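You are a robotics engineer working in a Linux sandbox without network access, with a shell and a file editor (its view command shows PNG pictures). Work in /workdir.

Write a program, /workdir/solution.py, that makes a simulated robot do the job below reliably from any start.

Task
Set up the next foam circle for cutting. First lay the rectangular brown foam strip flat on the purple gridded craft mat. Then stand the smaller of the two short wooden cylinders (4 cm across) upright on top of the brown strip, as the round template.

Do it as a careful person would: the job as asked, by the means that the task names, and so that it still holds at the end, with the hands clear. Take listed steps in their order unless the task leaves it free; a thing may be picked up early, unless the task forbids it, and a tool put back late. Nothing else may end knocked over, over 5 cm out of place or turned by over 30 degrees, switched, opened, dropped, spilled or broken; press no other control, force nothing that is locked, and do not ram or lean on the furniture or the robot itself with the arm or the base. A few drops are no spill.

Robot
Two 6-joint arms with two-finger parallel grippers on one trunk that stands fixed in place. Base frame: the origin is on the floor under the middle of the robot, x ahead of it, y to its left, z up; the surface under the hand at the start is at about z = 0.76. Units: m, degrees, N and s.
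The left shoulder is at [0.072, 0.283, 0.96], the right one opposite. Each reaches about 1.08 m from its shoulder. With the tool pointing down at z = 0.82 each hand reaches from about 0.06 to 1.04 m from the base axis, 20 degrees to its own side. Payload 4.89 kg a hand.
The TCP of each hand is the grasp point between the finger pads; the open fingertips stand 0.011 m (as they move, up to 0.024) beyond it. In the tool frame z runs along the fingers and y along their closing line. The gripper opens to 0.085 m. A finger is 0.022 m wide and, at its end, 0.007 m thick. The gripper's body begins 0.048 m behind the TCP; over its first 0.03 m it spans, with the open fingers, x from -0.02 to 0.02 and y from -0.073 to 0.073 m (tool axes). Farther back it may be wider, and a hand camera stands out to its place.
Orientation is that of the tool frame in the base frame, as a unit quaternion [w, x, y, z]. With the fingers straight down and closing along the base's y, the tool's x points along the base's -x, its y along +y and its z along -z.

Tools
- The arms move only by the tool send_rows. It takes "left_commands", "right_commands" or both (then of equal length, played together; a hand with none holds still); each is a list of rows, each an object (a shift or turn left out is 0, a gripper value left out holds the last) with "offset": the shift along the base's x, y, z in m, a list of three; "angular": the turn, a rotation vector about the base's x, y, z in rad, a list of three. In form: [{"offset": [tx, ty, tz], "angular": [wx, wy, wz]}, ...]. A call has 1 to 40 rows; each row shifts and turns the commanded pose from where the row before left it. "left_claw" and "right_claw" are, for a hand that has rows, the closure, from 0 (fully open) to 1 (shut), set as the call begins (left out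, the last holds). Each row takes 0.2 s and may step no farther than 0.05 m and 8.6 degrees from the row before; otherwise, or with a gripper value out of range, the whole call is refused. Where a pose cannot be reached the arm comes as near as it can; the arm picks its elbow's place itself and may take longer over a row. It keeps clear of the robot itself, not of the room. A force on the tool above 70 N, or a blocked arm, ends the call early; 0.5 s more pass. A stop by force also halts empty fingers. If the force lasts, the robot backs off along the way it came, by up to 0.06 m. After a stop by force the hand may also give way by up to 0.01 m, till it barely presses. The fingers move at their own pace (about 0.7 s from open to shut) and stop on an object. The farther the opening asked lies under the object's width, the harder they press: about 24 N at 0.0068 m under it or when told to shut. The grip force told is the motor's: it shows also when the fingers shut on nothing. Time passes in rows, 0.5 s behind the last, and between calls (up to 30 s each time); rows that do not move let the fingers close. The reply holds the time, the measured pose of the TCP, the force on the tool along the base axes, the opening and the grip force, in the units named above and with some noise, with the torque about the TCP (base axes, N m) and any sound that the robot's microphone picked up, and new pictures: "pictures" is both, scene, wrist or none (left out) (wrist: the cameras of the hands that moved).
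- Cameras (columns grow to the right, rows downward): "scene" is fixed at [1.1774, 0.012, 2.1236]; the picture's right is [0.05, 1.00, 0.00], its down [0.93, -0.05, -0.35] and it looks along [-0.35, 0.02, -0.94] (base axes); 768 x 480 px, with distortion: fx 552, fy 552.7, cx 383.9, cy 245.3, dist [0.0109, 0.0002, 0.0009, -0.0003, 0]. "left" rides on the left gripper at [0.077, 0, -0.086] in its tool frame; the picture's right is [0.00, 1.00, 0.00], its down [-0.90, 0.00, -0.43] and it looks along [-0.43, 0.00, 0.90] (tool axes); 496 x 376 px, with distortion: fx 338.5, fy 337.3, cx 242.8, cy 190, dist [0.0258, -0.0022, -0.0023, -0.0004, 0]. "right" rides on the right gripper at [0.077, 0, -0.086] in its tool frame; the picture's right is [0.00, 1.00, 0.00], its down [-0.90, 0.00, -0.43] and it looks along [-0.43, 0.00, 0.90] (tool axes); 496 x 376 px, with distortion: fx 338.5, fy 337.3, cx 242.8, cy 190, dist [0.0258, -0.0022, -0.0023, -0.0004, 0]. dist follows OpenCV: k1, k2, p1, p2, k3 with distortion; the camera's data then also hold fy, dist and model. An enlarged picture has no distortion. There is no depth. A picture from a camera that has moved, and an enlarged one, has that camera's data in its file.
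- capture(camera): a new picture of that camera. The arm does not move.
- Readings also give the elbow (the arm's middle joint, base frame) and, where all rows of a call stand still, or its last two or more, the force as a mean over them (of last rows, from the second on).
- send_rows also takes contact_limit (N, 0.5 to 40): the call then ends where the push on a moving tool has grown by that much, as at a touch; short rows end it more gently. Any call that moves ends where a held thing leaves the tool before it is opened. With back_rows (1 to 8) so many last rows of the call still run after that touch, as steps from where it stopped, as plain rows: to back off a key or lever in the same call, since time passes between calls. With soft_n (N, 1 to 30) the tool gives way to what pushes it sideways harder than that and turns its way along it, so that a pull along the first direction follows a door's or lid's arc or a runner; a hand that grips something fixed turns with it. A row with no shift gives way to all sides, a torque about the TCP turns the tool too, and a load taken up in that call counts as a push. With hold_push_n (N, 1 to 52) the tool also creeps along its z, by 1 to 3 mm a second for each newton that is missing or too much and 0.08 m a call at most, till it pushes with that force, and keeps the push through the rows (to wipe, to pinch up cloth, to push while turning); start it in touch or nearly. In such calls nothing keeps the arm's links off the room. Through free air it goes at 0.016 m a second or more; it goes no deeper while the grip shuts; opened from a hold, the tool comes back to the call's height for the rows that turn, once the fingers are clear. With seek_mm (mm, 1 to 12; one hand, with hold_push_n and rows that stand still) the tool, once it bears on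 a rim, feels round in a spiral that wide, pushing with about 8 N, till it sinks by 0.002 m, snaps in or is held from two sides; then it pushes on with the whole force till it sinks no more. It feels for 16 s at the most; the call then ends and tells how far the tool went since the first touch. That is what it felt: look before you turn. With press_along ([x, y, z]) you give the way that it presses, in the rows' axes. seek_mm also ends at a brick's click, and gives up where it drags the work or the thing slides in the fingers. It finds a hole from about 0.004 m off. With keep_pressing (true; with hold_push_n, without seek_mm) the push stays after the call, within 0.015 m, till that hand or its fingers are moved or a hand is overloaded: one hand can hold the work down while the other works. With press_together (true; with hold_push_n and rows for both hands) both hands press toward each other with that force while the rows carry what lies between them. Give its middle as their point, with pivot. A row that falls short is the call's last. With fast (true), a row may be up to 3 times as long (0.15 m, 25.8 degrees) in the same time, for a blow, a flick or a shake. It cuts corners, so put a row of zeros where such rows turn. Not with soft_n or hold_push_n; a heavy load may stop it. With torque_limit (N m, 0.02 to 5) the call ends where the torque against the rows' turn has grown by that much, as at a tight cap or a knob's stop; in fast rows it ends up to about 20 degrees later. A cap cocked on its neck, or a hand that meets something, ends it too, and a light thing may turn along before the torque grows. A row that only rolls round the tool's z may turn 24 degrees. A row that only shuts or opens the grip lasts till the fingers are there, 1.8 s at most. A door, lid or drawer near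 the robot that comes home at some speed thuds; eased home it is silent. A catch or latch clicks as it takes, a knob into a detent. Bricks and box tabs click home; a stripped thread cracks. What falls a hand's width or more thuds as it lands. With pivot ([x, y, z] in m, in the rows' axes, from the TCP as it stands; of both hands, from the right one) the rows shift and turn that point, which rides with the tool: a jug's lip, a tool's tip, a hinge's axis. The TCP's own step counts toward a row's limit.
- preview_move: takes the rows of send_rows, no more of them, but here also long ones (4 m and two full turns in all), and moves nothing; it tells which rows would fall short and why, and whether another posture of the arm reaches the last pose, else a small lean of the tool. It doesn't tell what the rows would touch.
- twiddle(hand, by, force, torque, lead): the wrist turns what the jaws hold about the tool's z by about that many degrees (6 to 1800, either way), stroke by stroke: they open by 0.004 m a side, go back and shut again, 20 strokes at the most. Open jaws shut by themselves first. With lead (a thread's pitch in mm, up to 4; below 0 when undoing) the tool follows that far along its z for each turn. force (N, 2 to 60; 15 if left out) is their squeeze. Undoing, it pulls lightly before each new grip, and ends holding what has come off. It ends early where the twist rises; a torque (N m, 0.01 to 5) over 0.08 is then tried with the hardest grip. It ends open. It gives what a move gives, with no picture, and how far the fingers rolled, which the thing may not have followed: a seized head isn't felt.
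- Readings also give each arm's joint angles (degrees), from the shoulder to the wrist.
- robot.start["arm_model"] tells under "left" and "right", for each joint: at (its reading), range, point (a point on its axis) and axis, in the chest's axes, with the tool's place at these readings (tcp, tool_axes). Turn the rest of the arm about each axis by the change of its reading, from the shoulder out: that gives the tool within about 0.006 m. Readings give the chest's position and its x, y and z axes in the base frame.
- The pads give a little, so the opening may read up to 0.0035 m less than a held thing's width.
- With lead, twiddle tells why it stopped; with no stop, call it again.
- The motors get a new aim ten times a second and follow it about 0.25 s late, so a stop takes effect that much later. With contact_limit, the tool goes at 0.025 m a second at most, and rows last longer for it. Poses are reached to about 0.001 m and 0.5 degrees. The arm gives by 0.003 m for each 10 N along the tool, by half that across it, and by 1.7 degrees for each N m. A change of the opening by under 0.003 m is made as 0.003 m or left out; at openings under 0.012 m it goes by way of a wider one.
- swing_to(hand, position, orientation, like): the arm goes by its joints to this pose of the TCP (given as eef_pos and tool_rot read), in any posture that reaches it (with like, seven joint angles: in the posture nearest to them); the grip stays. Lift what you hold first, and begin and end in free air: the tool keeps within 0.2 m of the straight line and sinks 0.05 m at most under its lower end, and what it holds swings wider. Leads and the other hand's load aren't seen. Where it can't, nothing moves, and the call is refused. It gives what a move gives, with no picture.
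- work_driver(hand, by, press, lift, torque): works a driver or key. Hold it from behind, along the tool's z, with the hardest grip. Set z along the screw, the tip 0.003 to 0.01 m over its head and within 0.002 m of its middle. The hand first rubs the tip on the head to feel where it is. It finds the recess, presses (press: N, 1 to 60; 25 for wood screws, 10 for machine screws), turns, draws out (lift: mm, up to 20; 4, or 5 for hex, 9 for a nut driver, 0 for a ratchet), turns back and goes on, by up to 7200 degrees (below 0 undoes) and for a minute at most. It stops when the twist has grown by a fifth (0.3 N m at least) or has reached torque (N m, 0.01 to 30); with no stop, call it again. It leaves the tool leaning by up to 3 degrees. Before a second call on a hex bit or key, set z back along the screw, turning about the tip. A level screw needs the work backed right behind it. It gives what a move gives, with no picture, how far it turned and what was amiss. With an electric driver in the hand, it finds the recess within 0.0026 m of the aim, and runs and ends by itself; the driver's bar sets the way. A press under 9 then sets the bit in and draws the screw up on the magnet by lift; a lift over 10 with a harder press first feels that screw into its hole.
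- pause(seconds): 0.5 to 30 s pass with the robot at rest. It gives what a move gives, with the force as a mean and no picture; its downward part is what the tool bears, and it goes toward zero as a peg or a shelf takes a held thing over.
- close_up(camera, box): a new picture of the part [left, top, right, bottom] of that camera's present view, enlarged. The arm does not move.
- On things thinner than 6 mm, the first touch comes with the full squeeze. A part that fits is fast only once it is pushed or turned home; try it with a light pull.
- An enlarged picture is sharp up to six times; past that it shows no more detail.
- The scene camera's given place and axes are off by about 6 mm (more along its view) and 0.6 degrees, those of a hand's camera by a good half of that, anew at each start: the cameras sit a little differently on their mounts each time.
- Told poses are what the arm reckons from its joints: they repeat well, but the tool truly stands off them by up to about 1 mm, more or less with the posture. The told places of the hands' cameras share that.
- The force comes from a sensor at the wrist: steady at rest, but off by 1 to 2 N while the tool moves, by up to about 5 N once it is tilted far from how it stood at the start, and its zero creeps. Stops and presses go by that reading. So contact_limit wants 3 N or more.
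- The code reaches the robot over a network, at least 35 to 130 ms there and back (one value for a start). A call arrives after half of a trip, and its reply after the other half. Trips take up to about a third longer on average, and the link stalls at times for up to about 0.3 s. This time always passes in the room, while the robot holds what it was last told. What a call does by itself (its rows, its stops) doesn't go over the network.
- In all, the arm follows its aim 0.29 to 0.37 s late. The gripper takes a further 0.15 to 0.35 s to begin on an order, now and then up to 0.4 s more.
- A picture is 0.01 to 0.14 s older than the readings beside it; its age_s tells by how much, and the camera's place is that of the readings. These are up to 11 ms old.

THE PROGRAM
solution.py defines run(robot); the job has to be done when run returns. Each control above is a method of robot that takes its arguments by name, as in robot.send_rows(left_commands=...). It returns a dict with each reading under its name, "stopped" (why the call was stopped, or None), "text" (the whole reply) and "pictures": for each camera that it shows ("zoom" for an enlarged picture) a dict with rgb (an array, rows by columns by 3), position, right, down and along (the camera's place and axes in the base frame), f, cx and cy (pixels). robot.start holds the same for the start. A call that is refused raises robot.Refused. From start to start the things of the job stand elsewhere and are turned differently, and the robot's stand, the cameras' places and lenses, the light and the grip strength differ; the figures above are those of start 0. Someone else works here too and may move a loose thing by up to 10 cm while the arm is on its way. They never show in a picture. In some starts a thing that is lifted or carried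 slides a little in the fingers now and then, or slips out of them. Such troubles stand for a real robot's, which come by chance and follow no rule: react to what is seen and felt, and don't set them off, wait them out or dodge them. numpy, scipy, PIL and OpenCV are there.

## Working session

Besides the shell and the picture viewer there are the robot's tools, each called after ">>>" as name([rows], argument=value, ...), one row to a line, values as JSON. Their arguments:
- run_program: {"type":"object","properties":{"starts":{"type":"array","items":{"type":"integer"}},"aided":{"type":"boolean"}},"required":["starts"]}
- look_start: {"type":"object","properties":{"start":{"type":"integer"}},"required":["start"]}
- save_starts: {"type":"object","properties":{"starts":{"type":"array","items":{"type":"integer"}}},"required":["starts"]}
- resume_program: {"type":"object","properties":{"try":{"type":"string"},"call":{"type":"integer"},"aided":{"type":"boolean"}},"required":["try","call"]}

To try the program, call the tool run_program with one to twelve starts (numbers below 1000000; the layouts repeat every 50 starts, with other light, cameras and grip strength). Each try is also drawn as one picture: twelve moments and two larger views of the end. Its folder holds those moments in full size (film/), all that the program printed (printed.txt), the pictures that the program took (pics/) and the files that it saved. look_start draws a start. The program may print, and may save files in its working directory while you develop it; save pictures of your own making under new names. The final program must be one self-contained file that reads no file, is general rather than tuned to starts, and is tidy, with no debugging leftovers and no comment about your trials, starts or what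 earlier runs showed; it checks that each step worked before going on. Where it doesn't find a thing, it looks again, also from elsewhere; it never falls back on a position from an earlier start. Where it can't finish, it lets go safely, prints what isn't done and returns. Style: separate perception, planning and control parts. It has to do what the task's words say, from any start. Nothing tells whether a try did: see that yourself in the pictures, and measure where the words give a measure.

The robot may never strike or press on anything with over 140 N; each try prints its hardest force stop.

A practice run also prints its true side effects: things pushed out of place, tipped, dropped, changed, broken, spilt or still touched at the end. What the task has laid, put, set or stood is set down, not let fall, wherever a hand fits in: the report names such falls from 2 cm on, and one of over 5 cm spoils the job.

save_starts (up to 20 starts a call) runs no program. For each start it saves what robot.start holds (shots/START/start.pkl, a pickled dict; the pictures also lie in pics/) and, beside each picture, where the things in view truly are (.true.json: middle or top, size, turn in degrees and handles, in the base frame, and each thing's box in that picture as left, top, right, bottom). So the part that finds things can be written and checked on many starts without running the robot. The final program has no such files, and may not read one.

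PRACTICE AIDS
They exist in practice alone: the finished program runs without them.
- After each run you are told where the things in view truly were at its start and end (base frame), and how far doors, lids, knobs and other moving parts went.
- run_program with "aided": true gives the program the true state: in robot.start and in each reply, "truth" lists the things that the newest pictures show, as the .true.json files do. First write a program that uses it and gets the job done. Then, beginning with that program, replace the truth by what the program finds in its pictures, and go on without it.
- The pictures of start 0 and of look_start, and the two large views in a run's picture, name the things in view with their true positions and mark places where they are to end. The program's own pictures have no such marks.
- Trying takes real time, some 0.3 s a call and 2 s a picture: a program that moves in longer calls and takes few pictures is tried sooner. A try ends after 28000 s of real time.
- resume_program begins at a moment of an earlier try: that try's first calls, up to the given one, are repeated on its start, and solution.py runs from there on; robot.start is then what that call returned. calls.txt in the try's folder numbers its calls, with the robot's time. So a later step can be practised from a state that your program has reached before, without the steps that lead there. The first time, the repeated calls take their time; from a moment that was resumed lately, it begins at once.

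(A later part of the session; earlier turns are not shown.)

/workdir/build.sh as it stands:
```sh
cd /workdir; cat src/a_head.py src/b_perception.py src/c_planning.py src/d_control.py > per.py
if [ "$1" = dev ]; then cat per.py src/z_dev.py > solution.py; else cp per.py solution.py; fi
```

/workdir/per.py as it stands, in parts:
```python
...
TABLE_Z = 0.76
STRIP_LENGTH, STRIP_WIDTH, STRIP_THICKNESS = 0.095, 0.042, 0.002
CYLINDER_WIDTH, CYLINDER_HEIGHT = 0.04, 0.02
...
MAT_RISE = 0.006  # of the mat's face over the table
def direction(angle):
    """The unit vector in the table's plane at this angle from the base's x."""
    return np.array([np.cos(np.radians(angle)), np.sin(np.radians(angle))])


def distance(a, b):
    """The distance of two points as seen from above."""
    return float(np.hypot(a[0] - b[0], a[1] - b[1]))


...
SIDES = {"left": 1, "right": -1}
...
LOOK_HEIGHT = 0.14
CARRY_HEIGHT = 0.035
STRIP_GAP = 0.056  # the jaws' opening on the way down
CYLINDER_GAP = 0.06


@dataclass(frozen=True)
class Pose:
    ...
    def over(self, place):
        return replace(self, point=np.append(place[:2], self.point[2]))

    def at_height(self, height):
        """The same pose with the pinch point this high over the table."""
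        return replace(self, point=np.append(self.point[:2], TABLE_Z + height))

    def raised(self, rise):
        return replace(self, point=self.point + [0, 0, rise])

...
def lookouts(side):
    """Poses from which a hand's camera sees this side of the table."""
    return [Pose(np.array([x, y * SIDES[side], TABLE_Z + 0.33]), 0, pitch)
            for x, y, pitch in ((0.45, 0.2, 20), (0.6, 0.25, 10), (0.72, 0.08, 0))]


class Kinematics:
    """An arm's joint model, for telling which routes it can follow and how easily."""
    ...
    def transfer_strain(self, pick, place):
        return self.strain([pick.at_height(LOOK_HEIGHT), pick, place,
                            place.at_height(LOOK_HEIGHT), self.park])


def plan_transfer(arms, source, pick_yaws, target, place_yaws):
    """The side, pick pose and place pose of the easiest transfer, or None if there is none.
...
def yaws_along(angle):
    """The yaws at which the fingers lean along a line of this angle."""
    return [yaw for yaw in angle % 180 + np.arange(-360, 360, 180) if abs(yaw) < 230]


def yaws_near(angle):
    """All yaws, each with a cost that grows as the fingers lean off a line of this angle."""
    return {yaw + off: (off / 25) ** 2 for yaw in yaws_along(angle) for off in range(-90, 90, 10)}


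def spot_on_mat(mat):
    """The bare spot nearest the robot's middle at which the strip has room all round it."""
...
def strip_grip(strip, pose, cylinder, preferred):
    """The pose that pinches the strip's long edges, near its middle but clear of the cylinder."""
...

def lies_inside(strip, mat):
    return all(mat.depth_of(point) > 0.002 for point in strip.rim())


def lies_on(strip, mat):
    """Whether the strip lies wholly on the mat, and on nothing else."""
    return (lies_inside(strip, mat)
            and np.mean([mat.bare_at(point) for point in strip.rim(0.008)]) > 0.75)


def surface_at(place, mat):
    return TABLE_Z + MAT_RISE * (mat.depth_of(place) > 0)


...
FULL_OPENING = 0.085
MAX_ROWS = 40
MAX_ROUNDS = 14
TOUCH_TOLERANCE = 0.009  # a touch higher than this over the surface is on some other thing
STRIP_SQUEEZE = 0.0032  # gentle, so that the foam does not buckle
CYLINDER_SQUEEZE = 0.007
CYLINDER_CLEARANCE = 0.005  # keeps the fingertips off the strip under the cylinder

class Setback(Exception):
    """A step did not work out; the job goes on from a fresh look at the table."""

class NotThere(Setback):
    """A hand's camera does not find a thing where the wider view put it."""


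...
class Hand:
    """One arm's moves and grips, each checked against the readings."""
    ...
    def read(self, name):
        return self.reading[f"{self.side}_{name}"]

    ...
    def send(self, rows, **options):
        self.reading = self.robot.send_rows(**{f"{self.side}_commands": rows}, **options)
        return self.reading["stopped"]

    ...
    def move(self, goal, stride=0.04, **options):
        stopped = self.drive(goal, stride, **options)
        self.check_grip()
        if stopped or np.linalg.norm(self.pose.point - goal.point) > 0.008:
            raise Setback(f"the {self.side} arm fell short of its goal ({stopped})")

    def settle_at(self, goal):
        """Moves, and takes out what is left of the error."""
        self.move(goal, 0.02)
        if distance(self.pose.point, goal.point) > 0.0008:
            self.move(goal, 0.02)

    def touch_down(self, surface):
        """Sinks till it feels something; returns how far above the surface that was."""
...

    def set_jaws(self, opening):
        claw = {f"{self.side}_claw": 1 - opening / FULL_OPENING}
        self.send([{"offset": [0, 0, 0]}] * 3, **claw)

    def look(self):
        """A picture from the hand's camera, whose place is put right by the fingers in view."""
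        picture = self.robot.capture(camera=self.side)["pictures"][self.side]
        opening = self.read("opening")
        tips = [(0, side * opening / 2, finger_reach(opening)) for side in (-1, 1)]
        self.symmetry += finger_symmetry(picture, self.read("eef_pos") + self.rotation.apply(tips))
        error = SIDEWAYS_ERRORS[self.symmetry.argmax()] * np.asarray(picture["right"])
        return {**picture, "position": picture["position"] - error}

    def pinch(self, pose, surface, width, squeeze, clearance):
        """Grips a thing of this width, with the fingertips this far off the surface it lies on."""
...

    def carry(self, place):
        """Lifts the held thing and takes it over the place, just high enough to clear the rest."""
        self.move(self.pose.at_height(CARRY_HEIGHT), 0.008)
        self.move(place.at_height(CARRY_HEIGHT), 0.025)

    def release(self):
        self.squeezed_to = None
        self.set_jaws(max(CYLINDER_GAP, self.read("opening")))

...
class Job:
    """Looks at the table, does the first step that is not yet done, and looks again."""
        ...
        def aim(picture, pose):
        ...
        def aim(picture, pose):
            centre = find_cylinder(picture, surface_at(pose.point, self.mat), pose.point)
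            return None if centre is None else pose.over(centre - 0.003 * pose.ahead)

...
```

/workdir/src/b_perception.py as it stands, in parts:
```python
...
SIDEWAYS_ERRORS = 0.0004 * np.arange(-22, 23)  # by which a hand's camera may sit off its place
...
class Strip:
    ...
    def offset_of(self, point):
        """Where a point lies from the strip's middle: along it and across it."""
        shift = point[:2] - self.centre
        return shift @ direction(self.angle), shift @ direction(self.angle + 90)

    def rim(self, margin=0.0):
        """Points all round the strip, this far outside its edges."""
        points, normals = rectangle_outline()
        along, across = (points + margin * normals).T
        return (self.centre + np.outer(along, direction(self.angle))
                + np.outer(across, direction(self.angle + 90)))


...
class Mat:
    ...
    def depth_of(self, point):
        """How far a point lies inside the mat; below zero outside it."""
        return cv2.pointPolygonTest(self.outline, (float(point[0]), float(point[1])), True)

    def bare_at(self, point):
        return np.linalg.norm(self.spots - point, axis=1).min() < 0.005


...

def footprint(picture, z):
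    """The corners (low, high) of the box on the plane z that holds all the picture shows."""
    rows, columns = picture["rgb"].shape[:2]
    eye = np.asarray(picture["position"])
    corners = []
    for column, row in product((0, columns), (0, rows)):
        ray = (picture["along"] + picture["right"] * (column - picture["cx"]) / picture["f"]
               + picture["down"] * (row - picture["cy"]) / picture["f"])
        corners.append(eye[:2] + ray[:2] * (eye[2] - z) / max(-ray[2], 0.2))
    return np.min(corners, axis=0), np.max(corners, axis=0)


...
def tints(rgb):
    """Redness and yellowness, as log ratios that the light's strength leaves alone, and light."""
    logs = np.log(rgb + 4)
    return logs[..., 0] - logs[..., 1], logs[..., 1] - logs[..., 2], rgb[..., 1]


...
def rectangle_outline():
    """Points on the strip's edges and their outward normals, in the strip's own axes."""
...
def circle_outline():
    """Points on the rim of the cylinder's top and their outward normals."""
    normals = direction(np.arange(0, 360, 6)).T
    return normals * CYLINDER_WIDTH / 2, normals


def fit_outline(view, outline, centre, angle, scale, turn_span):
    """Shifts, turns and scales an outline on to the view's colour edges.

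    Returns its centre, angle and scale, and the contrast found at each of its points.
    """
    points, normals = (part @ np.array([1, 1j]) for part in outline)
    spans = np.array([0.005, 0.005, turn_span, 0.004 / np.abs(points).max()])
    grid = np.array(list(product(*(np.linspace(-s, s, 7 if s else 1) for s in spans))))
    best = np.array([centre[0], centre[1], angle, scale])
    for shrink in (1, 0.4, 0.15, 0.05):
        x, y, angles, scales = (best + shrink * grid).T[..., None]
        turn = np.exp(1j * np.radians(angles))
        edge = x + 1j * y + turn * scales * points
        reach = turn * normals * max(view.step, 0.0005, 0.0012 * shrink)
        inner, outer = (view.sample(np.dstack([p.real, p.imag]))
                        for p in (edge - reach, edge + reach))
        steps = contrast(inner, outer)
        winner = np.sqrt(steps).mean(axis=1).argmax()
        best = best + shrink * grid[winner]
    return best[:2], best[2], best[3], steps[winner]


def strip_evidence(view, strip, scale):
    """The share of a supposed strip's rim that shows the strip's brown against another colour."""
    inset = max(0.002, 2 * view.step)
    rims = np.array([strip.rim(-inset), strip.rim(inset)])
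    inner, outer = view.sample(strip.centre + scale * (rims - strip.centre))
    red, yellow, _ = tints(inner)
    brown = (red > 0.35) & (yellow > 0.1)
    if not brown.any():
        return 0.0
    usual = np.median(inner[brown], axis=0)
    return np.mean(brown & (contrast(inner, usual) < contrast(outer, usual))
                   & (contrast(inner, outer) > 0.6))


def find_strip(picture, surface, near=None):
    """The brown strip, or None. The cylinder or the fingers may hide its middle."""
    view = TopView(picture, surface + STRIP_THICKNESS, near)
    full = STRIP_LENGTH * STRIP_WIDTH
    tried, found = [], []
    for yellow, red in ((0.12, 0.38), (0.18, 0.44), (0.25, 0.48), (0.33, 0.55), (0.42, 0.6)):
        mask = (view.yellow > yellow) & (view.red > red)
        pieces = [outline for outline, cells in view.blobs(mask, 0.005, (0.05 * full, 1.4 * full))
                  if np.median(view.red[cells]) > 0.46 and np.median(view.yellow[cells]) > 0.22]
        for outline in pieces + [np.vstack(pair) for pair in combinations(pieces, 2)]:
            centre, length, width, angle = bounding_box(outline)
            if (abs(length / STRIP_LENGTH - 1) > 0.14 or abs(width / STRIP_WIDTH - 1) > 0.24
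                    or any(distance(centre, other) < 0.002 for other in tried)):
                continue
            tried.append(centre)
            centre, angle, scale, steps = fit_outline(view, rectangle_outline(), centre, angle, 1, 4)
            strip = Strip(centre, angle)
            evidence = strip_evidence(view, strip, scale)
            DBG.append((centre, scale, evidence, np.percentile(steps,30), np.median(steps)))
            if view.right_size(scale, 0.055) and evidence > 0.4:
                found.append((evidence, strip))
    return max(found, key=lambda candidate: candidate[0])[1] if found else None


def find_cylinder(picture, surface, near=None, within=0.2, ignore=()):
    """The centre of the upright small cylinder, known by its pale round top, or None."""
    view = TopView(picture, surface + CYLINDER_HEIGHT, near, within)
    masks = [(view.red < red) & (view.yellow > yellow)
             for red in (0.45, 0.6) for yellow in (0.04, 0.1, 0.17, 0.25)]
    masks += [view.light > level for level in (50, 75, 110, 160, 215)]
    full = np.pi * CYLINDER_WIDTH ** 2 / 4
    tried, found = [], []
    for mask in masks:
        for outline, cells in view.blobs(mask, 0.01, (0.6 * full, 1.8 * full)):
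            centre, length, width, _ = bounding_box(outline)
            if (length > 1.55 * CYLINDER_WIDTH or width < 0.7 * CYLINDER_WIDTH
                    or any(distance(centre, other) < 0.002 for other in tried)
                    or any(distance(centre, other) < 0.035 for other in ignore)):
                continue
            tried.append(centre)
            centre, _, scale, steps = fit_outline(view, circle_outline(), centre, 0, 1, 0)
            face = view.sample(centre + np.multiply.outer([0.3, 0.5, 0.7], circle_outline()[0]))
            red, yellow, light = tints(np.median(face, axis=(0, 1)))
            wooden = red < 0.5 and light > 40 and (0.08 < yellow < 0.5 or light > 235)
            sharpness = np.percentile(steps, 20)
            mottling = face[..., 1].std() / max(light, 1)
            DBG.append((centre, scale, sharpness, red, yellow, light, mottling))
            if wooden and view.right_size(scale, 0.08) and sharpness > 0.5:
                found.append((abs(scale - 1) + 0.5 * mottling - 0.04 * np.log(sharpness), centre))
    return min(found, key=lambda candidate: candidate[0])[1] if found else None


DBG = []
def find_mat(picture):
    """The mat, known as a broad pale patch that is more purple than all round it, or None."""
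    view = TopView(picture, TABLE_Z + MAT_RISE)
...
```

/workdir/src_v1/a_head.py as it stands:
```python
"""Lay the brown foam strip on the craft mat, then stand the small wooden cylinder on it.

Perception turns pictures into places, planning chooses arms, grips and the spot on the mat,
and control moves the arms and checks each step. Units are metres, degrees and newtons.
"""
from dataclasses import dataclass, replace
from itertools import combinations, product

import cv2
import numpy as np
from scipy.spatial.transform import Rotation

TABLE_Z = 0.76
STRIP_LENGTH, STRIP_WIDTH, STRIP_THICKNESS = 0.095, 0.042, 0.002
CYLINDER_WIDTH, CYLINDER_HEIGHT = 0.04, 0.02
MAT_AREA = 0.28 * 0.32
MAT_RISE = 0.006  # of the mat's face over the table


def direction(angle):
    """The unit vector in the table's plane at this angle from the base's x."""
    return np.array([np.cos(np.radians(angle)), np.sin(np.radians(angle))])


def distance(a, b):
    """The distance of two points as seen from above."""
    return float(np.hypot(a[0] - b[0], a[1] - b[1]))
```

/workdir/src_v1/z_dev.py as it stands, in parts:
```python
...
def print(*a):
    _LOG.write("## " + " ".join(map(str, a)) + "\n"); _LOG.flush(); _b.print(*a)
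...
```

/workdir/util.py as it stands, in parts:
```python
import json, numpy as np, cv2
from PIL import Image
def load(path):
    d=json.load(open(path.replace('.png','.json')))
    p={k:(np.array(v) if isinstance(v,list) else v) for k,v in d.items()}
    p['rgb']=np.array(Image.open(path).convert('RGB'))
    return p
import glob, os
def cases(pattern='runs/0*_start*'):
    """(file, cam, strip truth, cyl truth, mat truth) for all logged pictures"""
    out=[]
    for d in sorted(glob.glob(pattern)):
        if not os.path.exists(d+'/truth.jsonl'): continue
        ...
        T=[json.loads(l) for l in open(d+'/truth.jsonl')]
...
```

```bash
cd /workdir && python - <<'EOF'
p='src/b_perception.py'
s=open(p).read()
a=s.index('    red, yellow, _ = tints(inner)\n'); b=s.index('def find_strip(')
s=s[:a]+'''    red, yellow, _ = tints(inner)
    return np.mean((red > 0.35) & (yellow > 0.1) & (yellow - tints(outer)[1] > 0.1)
                   & (outer.sum(axis=1) > 0.45 * inner.sum(axis=1)))


'''+s[b:]
s=s.replace('''shows the strip's brown against another colour.''','''shows brown against a less yellow surface.''')
open(p,'w').write(s)
EOF
sh build.sh dev; python test_all.py | cut -c1-170 | head -32
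```

```text
shots/30/pics/000_scene.png strip vis None []
n 406 max time 1.225571870803833
strip scene 94
[[0.002 0.965 0.662 0.676 0.732]
 [0.003 0.971 0.716 0.727 0.793]
 [0.01  0.995 1.    1.513 1.821]
 [0.02  1.007 1.    4.305 4.49 ]
 [0.027 1.014 1.    4.322 4.9  ]]
   bad [0.617 0.874 0.691 0.476 1.152] shots/34/pics/000_scene.png
   bad [0.485 0.874 0.647 0.611 1.878] runs/008_start5/pics/063_scene.png
   bad [0.487 0.874 0.632 0.513 0.923] runs/009_start4/pics/023_scene.png
   bad [0.486 0.874 0.618 0.512 1.369] runs/008_start5/pics/063_scene.png
   bad [0.543 0.874 0.618 0.537 1.333] runs/009_start1/pics/003_scene.png
   bad [0.494 0.874 0.618 0.643 1.471] runs/009_start1/pics/023_scene.png
strip wrist 60
[[0.    0.945 0.632 0.737 0.855]
 [0.001 0.949 0.666 0.825 0.996]
 [0.002 0.996 0.897 1.474 3.074]
 [0.006 1.034 1.    3.621 4.142]
 [0.007 1.038 1.    3.726 4.179]]
   bad [0.471 0.971 0.191 0.205 0.542] runs/008_start0/pics/058_left.png
   bad [0.357 1.067 0.162 0.139 0.361] runs/008_start5/pics/034_left.png
   bad [0.45  1.098 0.147 0.149 0.235] runs/009_start8/pics/034_left.png
   bad [0.361 0.951 0.132 0.205 0.341] runs/009_start6/pics/066_left.png
   bad [0.451 1.104 0.118 0.152 0.243] runs/009_start8/pics/034_left.png
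   bad [0.357 0.959 0.044 0.175 0.366] runs/008_start5/pics/032_left.png
cyl scene 95
[[  0.002   0.947   0.783   0.005   0.125  80.993   0.018]
 [  0.003   0.963   1.249   0.01    0.131  89.612   0.019]
 [  0.012   1.013   3.831   0.206   0.223 178.38    0.03 ]
 [  0.019   1.047   5.926   0.331   0.355 252.169   0.058]
 [  0.026   1.057   6.524   0.343   0.37  253.508   0.061]]
```

```bash
cd /workdir && python - <<'EOF'
import pickle,numpy as np
R=pickle.load(open('/tmp/R.pkl','rb'))
bad=[(d,f) for f,k,w,vis,err,dbg,dt in R if k=='strip' and not w for d in dbg if d[0]>0.035 and abs(d[1]-1)<0.1]
bad.sort(key=lambda b:-b[0][2])
for b in bad[:8]: print(np.round(b[0],3),b[1])
EOF
sed -n '/^class Job/,$p' src/d_control.py
```

```text
[0.482 0.903 0.441 0.343 0.632] runs/009_start8/pics/060_scene.png
[0.482 0.907 0.412 0.333 0.593] runs/009_start8/pics/063_scene.png
[0.717 0.927 0.382 0.261 0.618] runs/009_start20/pics/003_scene.png
[0.882 1.06  0.368 0.558 1.283] runs/008_start0/pics/024_scene.png
[0.467 0.915 0.368 0.288 0.846] shots/8/pics/000_scene.png
[1.026 1.033 0.353 0.474 1.133] shots/0/pics/000_scene.png
[0.25  0.942 0.353 0.47  0.762] shots/16/pics/000_scene.png
[1.005 1.073 0.353 0.19  0.694] shots/16/pics/000_scene.png
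class Job:
    """Looks at the table, does the first step that is not yet done, and looks again."""

    def __init__(self, robot):
        self.robot = robot
        self.hands = {side: Hand(robot, side) for side in SIDES}
        self.arms = {side: Kinematics(robot.start, side) for side in SIDES}
        self.mat = self.strip = self.cylinder = None
        self.strip_set_down = self.cylinder_set_down = False
        self.missed_pinches = self.cylinder_settings = 0
        self.cylinder_home = None
        self.false_cylinders = []

    def strip_done(self):
        return self.strip_set_down and lies_on(self.strip, self.mat)

    def cylinder_on_strip(self):
        along, across = self.strip.offset_of(self.cylinder)
        return abs(along) < STRIP_LENGTH / 2 and abs(across) < STRIP_WIDTH / 2

    def cylinder_done(self):
        along, across = self.strip.offset_of(self.cylinder)
        return self.cylinder_set_down and abs(along) < 0.025 and abs(across) < 0.007

    def run(self):
        """Returns None once the job is done, else what is left undone."""
        left = "neither the strip nor the cylinder is in place"
        for rounds_left in range(MAX_ROUNDS, -1, -1):
            try:
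                self.park()
                self.survey()
                if not self.strip_done():
                    left = "the strip is not on the mat, nor the cylinder on the strip"
                    step = self.clear_strip if self.cylinder_on_strip() else self.lay_strip
                elif not self.cylinder_done():
                    left = "the cylinder is not centred on the strip"
                    step = self.stand_cylinder
                else:
                    return None
                if rounds_left:
                    step()
            except (Setback, self.robot.Refused) as setback:
                print(f"Looking again, as {setback}.")
        return left

    def park(self):
        for hand in self.hands.values():
            hand.park()

    def views(self):
        """Yields pictures of the table: from the scene camera first, then from the hands."""
        picture = self.robot.capture(camera="scene")["pictures"]["scene"]
        yield picture
        rows, columns = picture["rgb"].shape[:2]
        for left, top in product((0, 0.4 * columns), (0, 0.4 * rows)):
            box = [int(v) for v in (left, top, left + 0.6 * columns, top + 0.6 * rows)]
            yield self.robot.close_up(camera="scene", box=box)["pictures"]["zoom"]
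        for side, hand in self.hands.items():
            for pose in lookouts(side):
                hand.move(pose)
                yield hand.look()
            hand.park()

    def survey(self):
        """Finds the mat, the strip and the cylinder afresh."""
        mat = strip = cylinder = None
        for picture in self.views():
            mat = mat or find_mat(picture)
            strip = strip or find_strip(picture, TABLE_Z + MAT_RISE / 2)
            if cylinder is None:
                cylinder = find_cylinder(picture, TABLE_Z + MAT_RISE / 2,
                                         ignore=self.false_cylinders)
            if mat and strip and cylinder is not None:
                self.park()
                self.mat, self.strip, self.cylinder = mat, strip, cylinder
                return
        self.false_cylinders.clear()
        found = {"mat": mat, "strip": strip, "cylinder": cylinder}
        raise Setback("no " + " or ".join(k for k, v in found.items() if v is None) + " was seen")

    def plan(self, *ends):
        plan = plan_transfer(self.arms, *ends)
        if plan is None:
            raise Setback("neither arm can make the move")
        side, pick, place = plan
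        return self.hands[side], pick, place

    def line_up(self, hand, pick, place, gap, aim):
        """Comes down over a thing, aiming anew from each picture till the aim holds."""
        claw = {f"{hand.side}_claw": 1 - gap / FULL_OPENING}
        height = LOOK_HEIGHT
        for _ in range(7):
            hand.move(pick.at_height(height), **claw)
            aimed = aim(hand.look(), pick)
            if aimed is None:
                if height == LOOK_HEIGHT:
                    raise NotThere("the hand's camera did not see the thing")
                height = LOOK_HEIGHT
                continue
            if not np.isfinite(self.arms[hand.side].transfer_strain(aimed, place)):
                raise Setback("the thing lies out of this arm's way")
            if (height == CARRY_HEIGHT and distance(aimed.point, pick.point) < 0.006
                    and abs(aimed.yaw - pick.yaw) < 4):
                return aimed
            pick, height = aimed, CARRY_HEIGHT
        raise Setback("the thing did not stay put")

    def put_back(self, hand, pick, reason):
        """Returns the held thing to where it came from, and gives the step up."""
        hand.carry(pick)
        hand.park()
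        raise Setback(reason)

    def lay_strip(self):
        spot = spot_on_mat(self.mat)
        if spot is None:
            raise Setback("there is no room on the mat")
        hand, pick, place = self.plan(self.strip.centre, yaws_along(self.strip.angle),
                                      spot, yaws_near(0))
        preferred = (0, 0, 0.016, -0.016)[self.missed_pinches % 4]

        def aim(picture, pose):
            surface = surface_at(pose.point, self.mat)
            strip = find_strip(picture, surface, pose.point)
            if strip is None:
                return None
            self.strip = strip
            return strip_grip(strip, pose, find_cylinder(picture, surface, strip.centre, 0.1),
                              preferred)

        pick = self.line_up(hand, pick, place, STRIP_GAP, aim)
        self.strip_set_down = self.cylinder_set_down = False
        self.missed_pinches += 1
        hand.pinch(pick, surface_at(pick.point, self.mat), STRIP_WIDTH, STRIP_SQUEEZE, 0.0)
        off_middle = (pick.point[:2] - self.strip.centre) @ pick.ahead
        hand.carry(place.over(spot + off_middle * place.ahead))
        self.missed_pinches = 0
        if hand.touch_down(TABLE_Z + MAT_RISE) > TOUCH_TOLERANCE:
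            self.put_back(hand, pick, "something was in the strip's way")
        hand.release()
        self.strip_set_down = True

    def take_cylinder(self, target, place_yaws):
        """Picks the cylinder up and carries it over the target."""
        hand, pick, place = self.plan(self.cylinder, range(-200, 201, 25), target, place_yaws)

        def aim(picture, pose):
            centre = find_cylinder(picture, surface_at(pose.point, self.mat), pose.point)
            return None if centre is None else pose.over(centre - 0.003 * pose.ahead)

        try:
            pick = self.line_up(hand, pick, place, CYLINDER_GAP, aim)
        except NotThere:
            self.false_cylinders.append(self.cylinder)
            raise
        self.cylinder_set_down = False
        if self.cylinder_home is None:
            self.cylinder_home = pick.point[:2]
        hand.pinch(pick, surface_at(pick.point, self.mat), CYLINDER_WIDTH, CYLINDER_SQUEEZE,
                   CYLINDER_CLEARANCE)
        hand.carry(place)
        return hand, pick, place

    def clear_strip(self):
        """Takes the cylinder off a strip that still has to be moved."""
        if self.cylinder_home is None:
            self.cylinder_home = self.cylinder - 0.1 * direction(self.strip.angle + 90)
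        hand, _, _ = self.take_cylinder(self.cylinder_home, yaws_near(0))
        hand.park()

    def stand_cylinder(self):
        hand, pick, place = self.take_cylinder(self.strip.centre, yaws_near(self.strip.angle))
        surface = TABLE_Z + MAT_RISE
        # The held cylinder and the strip are measured in one picture, so camera errors cancel.
        for _ in range(5):
            picture, pose = hand.look(), hand.pose
            held = find_cylinder(picture, pose.point[2] - CYLINDER_CLEARANCE, pose.point, 0.05)
            strip = find_strip(picture, surface, pose.point)
            if held is None or strip is None or not lies_inside(strip, self.mat):
                self.put_back(hand, pick, "the strip was not where it had been")
            miss = strip.centre - held
            hand.settle_at(place.over(pose.point[:2] + miss).at_height(MAT_RISE + 0.017))
            if np.linalg.norm(miss) < 0.0025 and pose.point[2] < surface + 0.022:
                break
        else:
            self.put_back(hand, pick, "the cylinder could not be lined up with the strip")
        hand.touch_down(surface + STRIP_THICKNESS)
        hand.release()
        self.cylinder_settings += 1
        hand.move(hand.pose.raised(0.06), 0.015)
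        picture = hand.look()
        strip = find_strip(picture, surface, strip.centre)
        cylinder = find_cylinder(picture, surface + STRIP_THICKNESS, hand.pose.point, 0.08)
        if strip is None or cylinder is None:
            raise Setback("the cylinder was not seen standing on the strip")
        along, across = strip.offset_of(cylinder)
        print(f"The cylinder stands {along * 1000:.1f} mm along and {across * 1000:.1f} mm across "
              "from the strip's middle.")
        self.cylinder_set_down = abs(across) < 0.0005 + 0.001 * self.cylinder_settings


def run(robot):
    job = Job(robot)
    try:
        left = job.run()
    finally:
        job.park()
    print(f"Not done: {left}." if left else "Done: the cylinder stands on the strip, on the mat.")
```

```bash
cd /workdir && python - <<'EOF'
p='src/b_perception.py'
s=open(p).read()
s=s.replace('def find_strip(picture, surface, near=None):','def find_strip(picture, surface, near=None, ignore=()):')
s=s.replace('''                    or any(distance(centre, other) < 0.002 for other in tried)):
                continue
            tried.append(centre)
            centre, angle, scale, steps = fit_outline(view, rectangle_outline(), centre, angle, 1, 4)
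''','''                    or among(centre, tried, 0.002) or among(centre, ignore, 0.035)):
                continue
            tried.append(centre)
            centre, angle, scale, _ = fit_outline(view, rectangle_outline(), centre, angle, 4)
''')
s=s.replace("DBG.append((centre, scale, evidence, np.percentile(steps,30), np.median(steps)))","DBG.append((centre, scale, evidence))")
s=s.replace("evidence > 0.4:","evidence > 0.5:")
s=s.replace('''                    or any(distance(centre, other) < 0.002 for other in tried)
                    or any(distance(centre, other) < 0.035 for other in ignore)):''','''                    or among(centre, tried, 0.002) or among(centre, ignore, 0.035)):''')
s=s.replace("fit_outline(view, circle_outline(), centre, 0, 1, 0)","fit_outline(view, circle_outline(), centre, 0, 0)")
s=s.replace("def fit_outline(view, outline, centre, angle, scale, turn_span):","def fit_outline(view, outline, centre, angle, turn_span):")
s=s.replace("best = np.array([centre[0], centre[1], angle, scale])","best = np.array([centre[0], centre[1], angle, 1])")
s=s.replace("\nDBG = []\n","\nDBG = []\n")
open(p,'w').write(s)

p='src/a_head.py'
s=open(p).read()
s=s.rstrip('\n')+'''


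def among(point, others, within):
    return any(distance(point, other) < within for other in others)


'''
open(p,'w').write(s)

p='src/c_planning.py'
s=open(p).read()
s=s.replace('''CYLINDER_GAP = 0.06
''','''CYLINDER_GAP = 0.06
BERTH = 0.085  # that the carried strip's middle keeps from the cylinder's
''')
a=s.index('def lies_on(')
b=s.index('def surface_at(')
s=s[:a]+'''def lies_on(strip, mat, cylinder):
    """Whether the strip lies wholly on the mat, and on nothing else."""
    bare = [mat.bare_at(point) for point in strip.rim(0.008)
            if cylinder is None or distance(point, cylinder) > 0.05]
    return lies_inside(strip, mat) and np.mean(bare) > 0.85


'''+s[b:]
s=s.replace('''def lies_inside(''','''def way_round(start, goal, obstacle):
    """The poses by which a carried thing gets to the goal without passing over the obstacle."""
    way = goal.point[:2] - start.point[:2]
    if obstacle is None or np.linalg.norm(way) < BERTH:
        return [goal]
    sideways = np.array([-way[1], way[0]]) / np.linalg.norm(way)
    offset = obstacle - start.point[:2]
    part, across = offset @ way / (way @ way), offset @ sideways
    if not 0 < part < 1 or abs(across) > BERTH:
        return [goal]
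    beside = obstacle - np.copysign(BERTH, across) * sideways
    return [replace(goal.over(beside), yaw=start.yaw + part * (goal.yaw - start.yaw)), goal]


def lies_inside(''')
open(p,'w').write(s)

p='src/d_control.py'
s=open(p).read()
s=s.replace("MAX_ROUNDS = 14","MAX_ROUNDS = 20")
s=s.replace('''class NotThere(Setback):
    """A hand's camera does not find a thing where the wider view put it."""
''','''class BadSighting(Setback):
    """A thing is not where the wider view put it, or that place is out of reach."""
''')
s=s.replace('''    def carry(self, place):
        """Lifts the held thing and takes it over the place, just high enough to clear the rest."""
        self.move(self.pose.at_height(CARRY_HEIGHT), 0.008)
        self.move(place.at_height(CARRY_HEIGHT), 0.025)
''','''    def carry(self, place, obstacle=None):
        """Lifts the held thing and takes it over the place, just high enough to clear the rest."""
        self.move(self.pose.at_height(CARRY_HEIGHT), 0.008)
        for pose in way_round(self.pose, place.at_height(CARRY_HEIGHT), obstacle):
            self.move(pose, 0.025)
''')
a=s.index('class Job:')
s=s[:a]+'''class Job:
    """Looks at the table, does the first step that is not yet done, and looks again."""

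    def __init__(self, robot):
        self.robot = robot
        self.hands = {side: Hand(robot, side) for side in SIDES}
        self.arms = {side: Kinematics(robot.start, side) for side in SIDES}
        self.scene_error = np.zeros(3)
        self.mat = self.strip = self.cylinder = None
        self.false_strips, self.false_cylinders = [], []
        self.strip_set_down = self.cylinder_set_down = False
        self.missed_pinches = self.cylinder_settings = 0
        self.cylinder_home = None

    def run(self):
        """Returns None once the job is done, else what is left undone."""
        left = "the strip is not on the mat, nor the cylinder on the strip"
        for rounds_left in range(MAX_ROUNDS, -1, -1):
            try:
                self.survey()
                if not (self.strip_set_down and lies_on(self.strip, self.mat, self.cylinder)):
                    left = "the strip is not on the mat, nor the cylinder on the strip"
                    covered = self.cylinder_within(STRIP_LENGTH / 2, STRIP_WIDTH / 2)
                    step = self.clear_strip if covered else self.lay_strip
                elif not (self.cylinder_set_down and self.cylinder_within(0.025, 0.007)):
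                    left = "the cylinder is not centred on the strip"
                    step = self.stand_cylinder
                else:
                    return None
                if rounds_left:
                    step()
            except (Setback, self.robot.Refused) as setback:
                print(f"Setback: {setback}.")
        return left

    def cylinder_within(self, along, across):
        """Whether the cylinder stands this near to the strip's middle."""
        return (self.cylinder is not None
                and np.all(np.abs(self.strip.offset_of(self.cylinder)) < (along, across)))

    def park(self):
        for hand in self.hands.values():
            hand.park()

    def views(self):
        """Yields pictures of the table: from the scene camera first, then from the hands."""
        self.park()
        picture = self.robot.capture(camera="scene")["pictures"]["scene"]
        yield displaced(picture, -self.scene_error)
        rows, columns = picture["rgb"].shape[:2]
        for left, top in product((0, 0.4 * columns), (0, 0.4 * rows)):
            box = [int(v) for v in (left, top, left + 0.6 * columns, top + 0.6 * rows)]
            picture = self.robot.close_up(camera="scene", box=box)["pictures"]["zoom"]
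            yield displaced(picture, -self.scene_error)
        for side, hand in self.hands.items():
            for pose in lookouts(side):
                hand.move(pose)
                yield hand.look()
            hand.park()

    def survey(self):
        """Finds the mat, the strip and, unless it is hidden, the cylinder afresh."""
        mat = strip = cylinder = None
        surface = TABLE_Z + MAT_RISE / 2
        for picture in self.views():
            mat = mat or find_mat(picture)
            strip = strip or find_strip(picture, surface, ignore=self.false_strips)
            if cylinder is None:
                cylinder = find_cylinder(picture, surface, ignore=self.false_cylinders)
            if mat and strip and cylinder is not None:
                break
        self.park()
        if cylinder is None:
            self.false_cylinders.clear()
        if strip is None:
            self.false_strips.clear()
        if not (mat and strip):
            raise Setback(f"the {'strip' if mat else 'mat'} was not seen")
        self.mat, self.strip, self.cylinder = mat, strip, cylinder

    def calibrate_scene(self, strip):
        """Makes the scene camera agree with a hand's closer view of the strip on the mat."""
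        seen = find_strip(next(self.views()), TABLE_Z + MAT_RISE, strip.centre)
        if seen and distance(seen.centre, strip.centre) < 0.04:
            self.scene_error[:2] += seen.centre - strip.centre

    def line_up(self, ends, gap, aim):
        """Plans a transfer and comes down over the thing, aiming anew from each picture.

        Returns the hand, the pick pose and the place pose once the aim holds.
        """
        plan = plan_transfer(self.arms, *ends)
        if plan is None:
            raise BadSighting("neither arm can make the move")
        side, pick, place = plan
        hand, height = self.hands[side], LOOK_HEIGHT
        for _ in range(7):
            hand.move(pick.at_height(height), **hand.jaws(gap))
            aimed = aim(hand.look(), pick)
            if aimed is None:
                if height == LOOK_HEIGHT:
                    raise BadSighting("the hand's camera did not see the thing")
                height = LOOK_HEIGHT
                continue
            if not np.isfinite(self.arms[side].transfer_strain(aimed, place)):
                raise Setback("the thing lies out of this arm's way")
            if (height == CARRY_HEIGHT and distance(aimed.point, pick.point) < 0.006
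                    and abs(aimed.yaw - pick.yaw) < 4):
                return hand, aimed, place
            pick, height = aimed, CARRY_HEIGHT
        raise Setback("the thing did not stay put")

    def put_back(self, hand, pick, reason):
        """Returns the held thing to where it came from, and gives the step up."""
        hand.carry(pick)
        hand.park()
        raise Setback(reason)

    def aim_at_strip(self, picture, pose):
        surface = surface_at(pose.point, self.mat)
        strip = find_strip(picture, surface, pose.point)
        if strip is None:
            return None
        cylinder = find_cylinder(picture, surface, strip.centre, 0.12)
        self.strip, self.cylinder = strip, self.cylinder if cylinder is None else cylinder
        shift = GRIP_SHIFTS[self.missed_pinches % len(GRIP_SHIFTS)]
        return strip_grip(strip, pose, self.cylinder, shift)

    def aim_at_cylinder(self, picture, pose):
        centre = find_cylinder(picture, surface_at(pose.point, self.mat), pose.point)
        return None if centre is None else pose.over(centre - 0.003 * pose.ahead)

    def lay_strip(self):
        spot = spot_on_mat(self.mat)
        if spot is None:
            raise Setback("there is no room on the mat")
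        ends = self.strip.centre, yaws_along(self.strip.angle), spot, yaws_near(0)
        try:
            hand, pick, place = self.line_up(ends, STRIP_GAP, self.aim_at_strip)
        except BadSighting:
            self.false_strips.append(self.strip.centre)
            raise
        self.strip_set_down = self.cylinder_set_down = False
        self.missed_pinches += 1
        hand.pinch(pick, surface_at(pick.point, self.mat), STRIP_WIDTH, STRIP_SQUEEZE, 0.0)
        off_middle = (pick.point[:2] - self.strip.centre) @ pick.ahead
        hand.carry(place.over(spot + off_middle * place.ahead), self.cylinder)
        self.missed_pinches = 0
        if hand.touch_down(TABLE_Z + MAT_RISE) > TOUCH_TOLERANCE:
            self.put_back(hand, pick, "something was in the strip's way")
        hand.release()
        self.strip_set_down = True
        hand.move(hand.pose.raised(0.08), 0.02)
        strip = find_strip(hand.look(), TABLE_Z + MAT_RISE, spot)
        if strip is None:
            raise Setback("the strip was not seen where it was laid")
        self.calibrate_scene(strip)

    def take_cylinder(self, target, place_yaws):
        """Picks the cylinder up and carries it over the target."""
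        if self.cylinder is None:
            raise Setback("the cylinder was not seen")
        ends = self.cylinder, range(-200, 201, 25), target, place_yaws
        try:
            hand, pick, place = self.line_up(ends, CYLINDER_GAP, self.aim_at_cylinder)
        except BadSighting:
            self.false_cylinders.append(self.cylinder)
            raise
        self.cylinder_set_down = False
        if self.cylinder_home is None:
            self.cylinder_home = pick.point[:2]
        hand.pinch(pick, surface_at(pick.point, self.mat), CYLINDER_WIDTH, CYLINDER_SQUEEZE,
                   CYLINDER_CLEARANCE)
        hand.carry(place.over(target - 0.005 * place.ahead))
        return hand, pick, place

    def clear_strip(self):
        """Takes the cylinder off a strip that still has to be moved."""
        if self.cylinder_home is None:
            self.cylinder_home = self.cylinder - 0.1 * direction(self.strip.angle + 90)
        hand, _, _ = self.take_cylinder(self.cylinder_home, yaws_near(0))
        hand.park()

    def stand_cylinder(self):
        hand, pick, place = self.take_cylinder(self.strip.centre, yaws_near(self.strip.angle))
        surface = TABLE_Z + MAT_RISE
        # The held cylinder and the strip are measured in one picture, so camera errors cancel.
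        for _ in range(5):
            picture, pose = hand.look(), hand.pose
            held = find_cylinder(picture, pose.point[2] - CYLINDER_CLEARANCE, pose.point, 0.05)
            strip = find_strip(picture, surface, pose.point)
            if strip is None or not lies_inside(strip, self.mat):
                self.put_back(hand, pick, "the strip was not seen where it had been")
            if held is None:
                self.put_back(hand, pick, "the cylinder does not sit right in the fingers")
            miss = strip.centre - held
            hand.settle_at(place.over(pose.point[:2] + miss).at_height(MAT_RISE + 0.017))
            if np.linalg.norm(miss) < 0.0025 and pose.point[2] < surface + 0.022:
                break
        else:
            self.put_back(hand, pick, "the cylinder could not be lined up with the strip")
        hand.touch_down(surface + STRIP_THICKNESS)
        hand.release()
        self.cylinder_settings += 1
        hand.move(hand.pose.raised(0.06), 0.015)
        picture = hand.look()
        strip = find_strip(picture, surface, strip.centre)
        cylinder = find_cylinder(picture, surface + STRIP_THICKNESS, hand.pose.point, 0.08)
        if strip is None or cylinder is None:
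            raise Setback("the cylinder was not seen standing on the strip")
        along, across = strip.offset_of(cylinder)
        print(f"The cylinder stands {along * 1000:.1f} mm along and {across * 1000:.1f} mm across "
              "from the strip's middle.")
        self.cylinder_set_down = abs(across) < 0.0005 + 0.001 * self.cylinder_settings


def run(robot):
    job = Job(robot)
    try:
        left = job.run()
    finally:
        job.park()
    print(f"Not done: {left}." if left else "Done: the cylinder stands on the strip, on the mat.")
'''
s=s.replace('''    def set_jaws(self, opening):
        claw = {f"{self.side}_claw": 1 - opening / FULL_OPENING}
        self.send([{"offset": [0, 0, 0]}] * 3, **claw)
''','''    def jaws(self, opening):
        """The option of a move that asks for this opening."""
        return {f"{self.side}_claw": max(0.0, 1 - opening / FULL_OPENING)}

    def set_jaws(self, opening):
        self.send([{"offset": [0, 0, 0]}] * 3, **self.jaws(opening))
''')
s=s.replace('''        error = SIDEWAYS_ERRORS[self.symmetry.argmax()] * np.asarray(picture["right"])
        return {**picture, "position": picture["position"] - error}
''','''        error = SIDEWAYS_ERRORS[self.symmetry.argmax()]
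        return displaced(picture, -error * np.asarray(picture["right"]))
''')
s=s.replace('''CYLINDER_SQUEEZE = 0.007
''','''GRIP_SHIFTS = (0, 0, 0.016, -0.016, 0.028, -0.028)  # along the strip, for one pinch after another
CYLINDER_SQUEEZE = 0.007
''')
open(p,'w').write(s)

p='src/b_perception.py'
s=open(p).read()
s=s.replace('''def footprint(''','''def displaced(picture, shift):
    """The same picture with its camera's place shifted."""
    return {**picture, "position": picture["position"] + shift}


def footprint(''')
open(p,'w').write(s)
EOF
cat > build.sh <<'EOF'
cd /workdir; cat src/a_head.py src/b_perception.py src/c_planning.py src/d_control.py > per.py
grep -v "DBG" per.py > clean.py
if [ "$1" = dev ]; then cat clean.py src/z_dev.py > solution.py; else cp clean.py solution.py; fi
EOF
sh build.sh dev; python - <<'EOF'
from util import *
from per import *
for f,cam,st,cy,mt in cases():
    if cam=='scene' and st['centre'][0]>0.85:
        p=load(f); s=find_strip(p,0.763); c=find_cylinder(p,0.763); m=find_mat(p)
        b=[m.bare_at(q) for q in s.rim(0.008) if distance(q,c)>0.05]
        print(f[5:-4],round(np.mean(b),2),len(b),round(min(m.depth_of(q) for q in s.rim()),3),np.round(np.array(s.offset_of(c))*1000,1) if distance(c,s.centre)<0.03 else '', end=' | ')
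EOF
python -m pyflakes clean.py 2>/dev/null; awk 'length>100' clean.py
```

```text
008_start0/pics/044_scene 1.0 68 0.039  | 008_start0/pics/053_scene 1.0 68 0.039  | 008_start0/pics/081_scene 1.0 26 0.039 [-0.1  0.2] | 008_start5/pics/025_scene 1.0 68 0.027  | 008_start5/pics/063_scene 1.0 26 0.028 [0.8 0.1] | 009_start1/pics/023_scene 0.96 68 0.021  | 009_start1/pics/054_scene 0.92 26 0.022 [1.5 0.4] | 009_start1/pics/059_scene 0.88 26 0.022 [1.5 0.2] | 009_start14/pics/024_scene 1.0 68 0.037  | 009_start14/pics/052_scene 1.0 26 0.037 [-0.1 -1.2] | 009_start2/pics/023_scene 0.93 68 0.02  | 009_start2/pics/049_scene 0.81 26 0.019 [-0.4  0.3] | 009_start20/pics/024_scene 1.0 68 0.031  | 009_start20/pics/056_scene 1.0 26 0.031 [ 0.8 -1. ] | 009_start3/pics/025_scene 1.0 68 0.028  | 009_start3/pics/049_scene 1.0 68 0.028  | 009_start3/pics/075_scene 1.0 26 0.028 [-0.1 -0.2] | 009_start4/pics/023_scene 0.94 68 0.022  | 009_start4/pics/055_scene 0.85 26 0.022 [ 0.4 -1.1] | 009_start6/pics/061_scene 1.0 68 0.038  | 009_start6/pics/079_scene 1.0 68 0.038  | 009_start6/pics/104_scene 1.0 26 0.038 [-0.8  0.5] | 009_start7/pics/024_scene 0.9 68 0.017  | 009_start7/pics/050_scene 0.73 26 0.016 [-1.1  1. ] | 009_start8/pics/025_scene 1.0 68 0.043  | 009_start8/pics/058_scene 1.0 26 0.043 [ 0.9 -0.2] | 009_start8/pics/059_scene 1.0 26 0.043 [ 0.9 -0.1] | 009_start8/pics/060_scene 1.0 26 0.043 [ 1.  -0.3] | 009_start8/pics/061_scene 1.0 26 0.043 [ 1.  -0.2] | 009_start8/pics/062_scene 1.0 26 0.043 [ 1.  -0.2] | 009_start8/pics/063_scene 1.0 26 0.043 [ 1.  -0.2] | 009_start8/pics/064_scene 1.0 26 0.043 [ 0.7 -0.3] | 009_start8/pics/065_scene 1.0 26 0.043 [ 0.9 -0.3] | 009_start8/pics/066_scene 1.0 26 0.043 [ 0.9 -0.1] | 009_start8/pics/067_scene 1.0 26 0.043 [ 0.9 -0.3] | 009_start8/pics/068_scene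 1.0 26 0.043 [ 0.9 -0.3] | 009_start8/pics/069_scene 1.0 26 0.043 [ 0.9 -0.2] | 009_start8/pics/070_scene 1.0 26 0.043 [ 1.  -0.3] | 009_start9/pics/024_scene 1.0 68 0.03  | 009_start9/pics/052_scene 1.0 26 0.03 [-1.1  1. ] | 
```

```bash
cd /workdir && python - <<'EOF'
p='src/c_planning.py'
s=open(p).read()
s=s.replace('''    bare = [mat.bare_at(point) for point in strip.rim(0.008)
            if cylinder is None or distance(point, cylinder) > 0.05]
    return lies_inside(strip, mat) and np.mean(bare) > 0.85
''','''    cluttered = [point for point in strip.rim(0.008)
                 if mat.depth_of(point) > 0.025 and not mat.bare_at(point)
                 and (cylinder is None or distance(point, cylinder) > 0.05)]
    return lies_inside(strip, mat) and len(cluttered) < 6
''')
open(p,'w').write(s)
EOF
sh build.sh dev; python - <<'EOF'
from util import *
from per import *
o=[]
for f,cam,st,cy,mt in cases():
    if cam=='scene' and st['centre'][0]>0.85:
        p=load(f); s=find_strip(p,0.763); c=find_cylinder(p,0.763); m=find_mat(p)
        o.append(len([q for q in s.rim(0.008) if distance(q,c)>0.05 and m.depth_of(q)>0.025 and not m.bare_at(q)]))
print(o)
EOF
cat > summ.py <<'EOF'
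import sys,glob,re
for d in sorted(glob.glob(f'runs/{sys.argv[1]}_start*')):
    L=open(d+'/log.txt').read().splitlines()
    print(d, len(L)); print('\n'.join('   '+l for l in L if l.startswith('##')))
EOF
```

```text
[0, 0, 0, 0, 0, 0, 0, 0, 0, 0, 0, 0, 0, 0, 0, 0, 0, 0, 0, 0, 0, 0, 0, 0, 0, 0, 0, 0, 0, 0, 0, 0, 0, 0, 0, 0, 0, 0, 0, 0]
```

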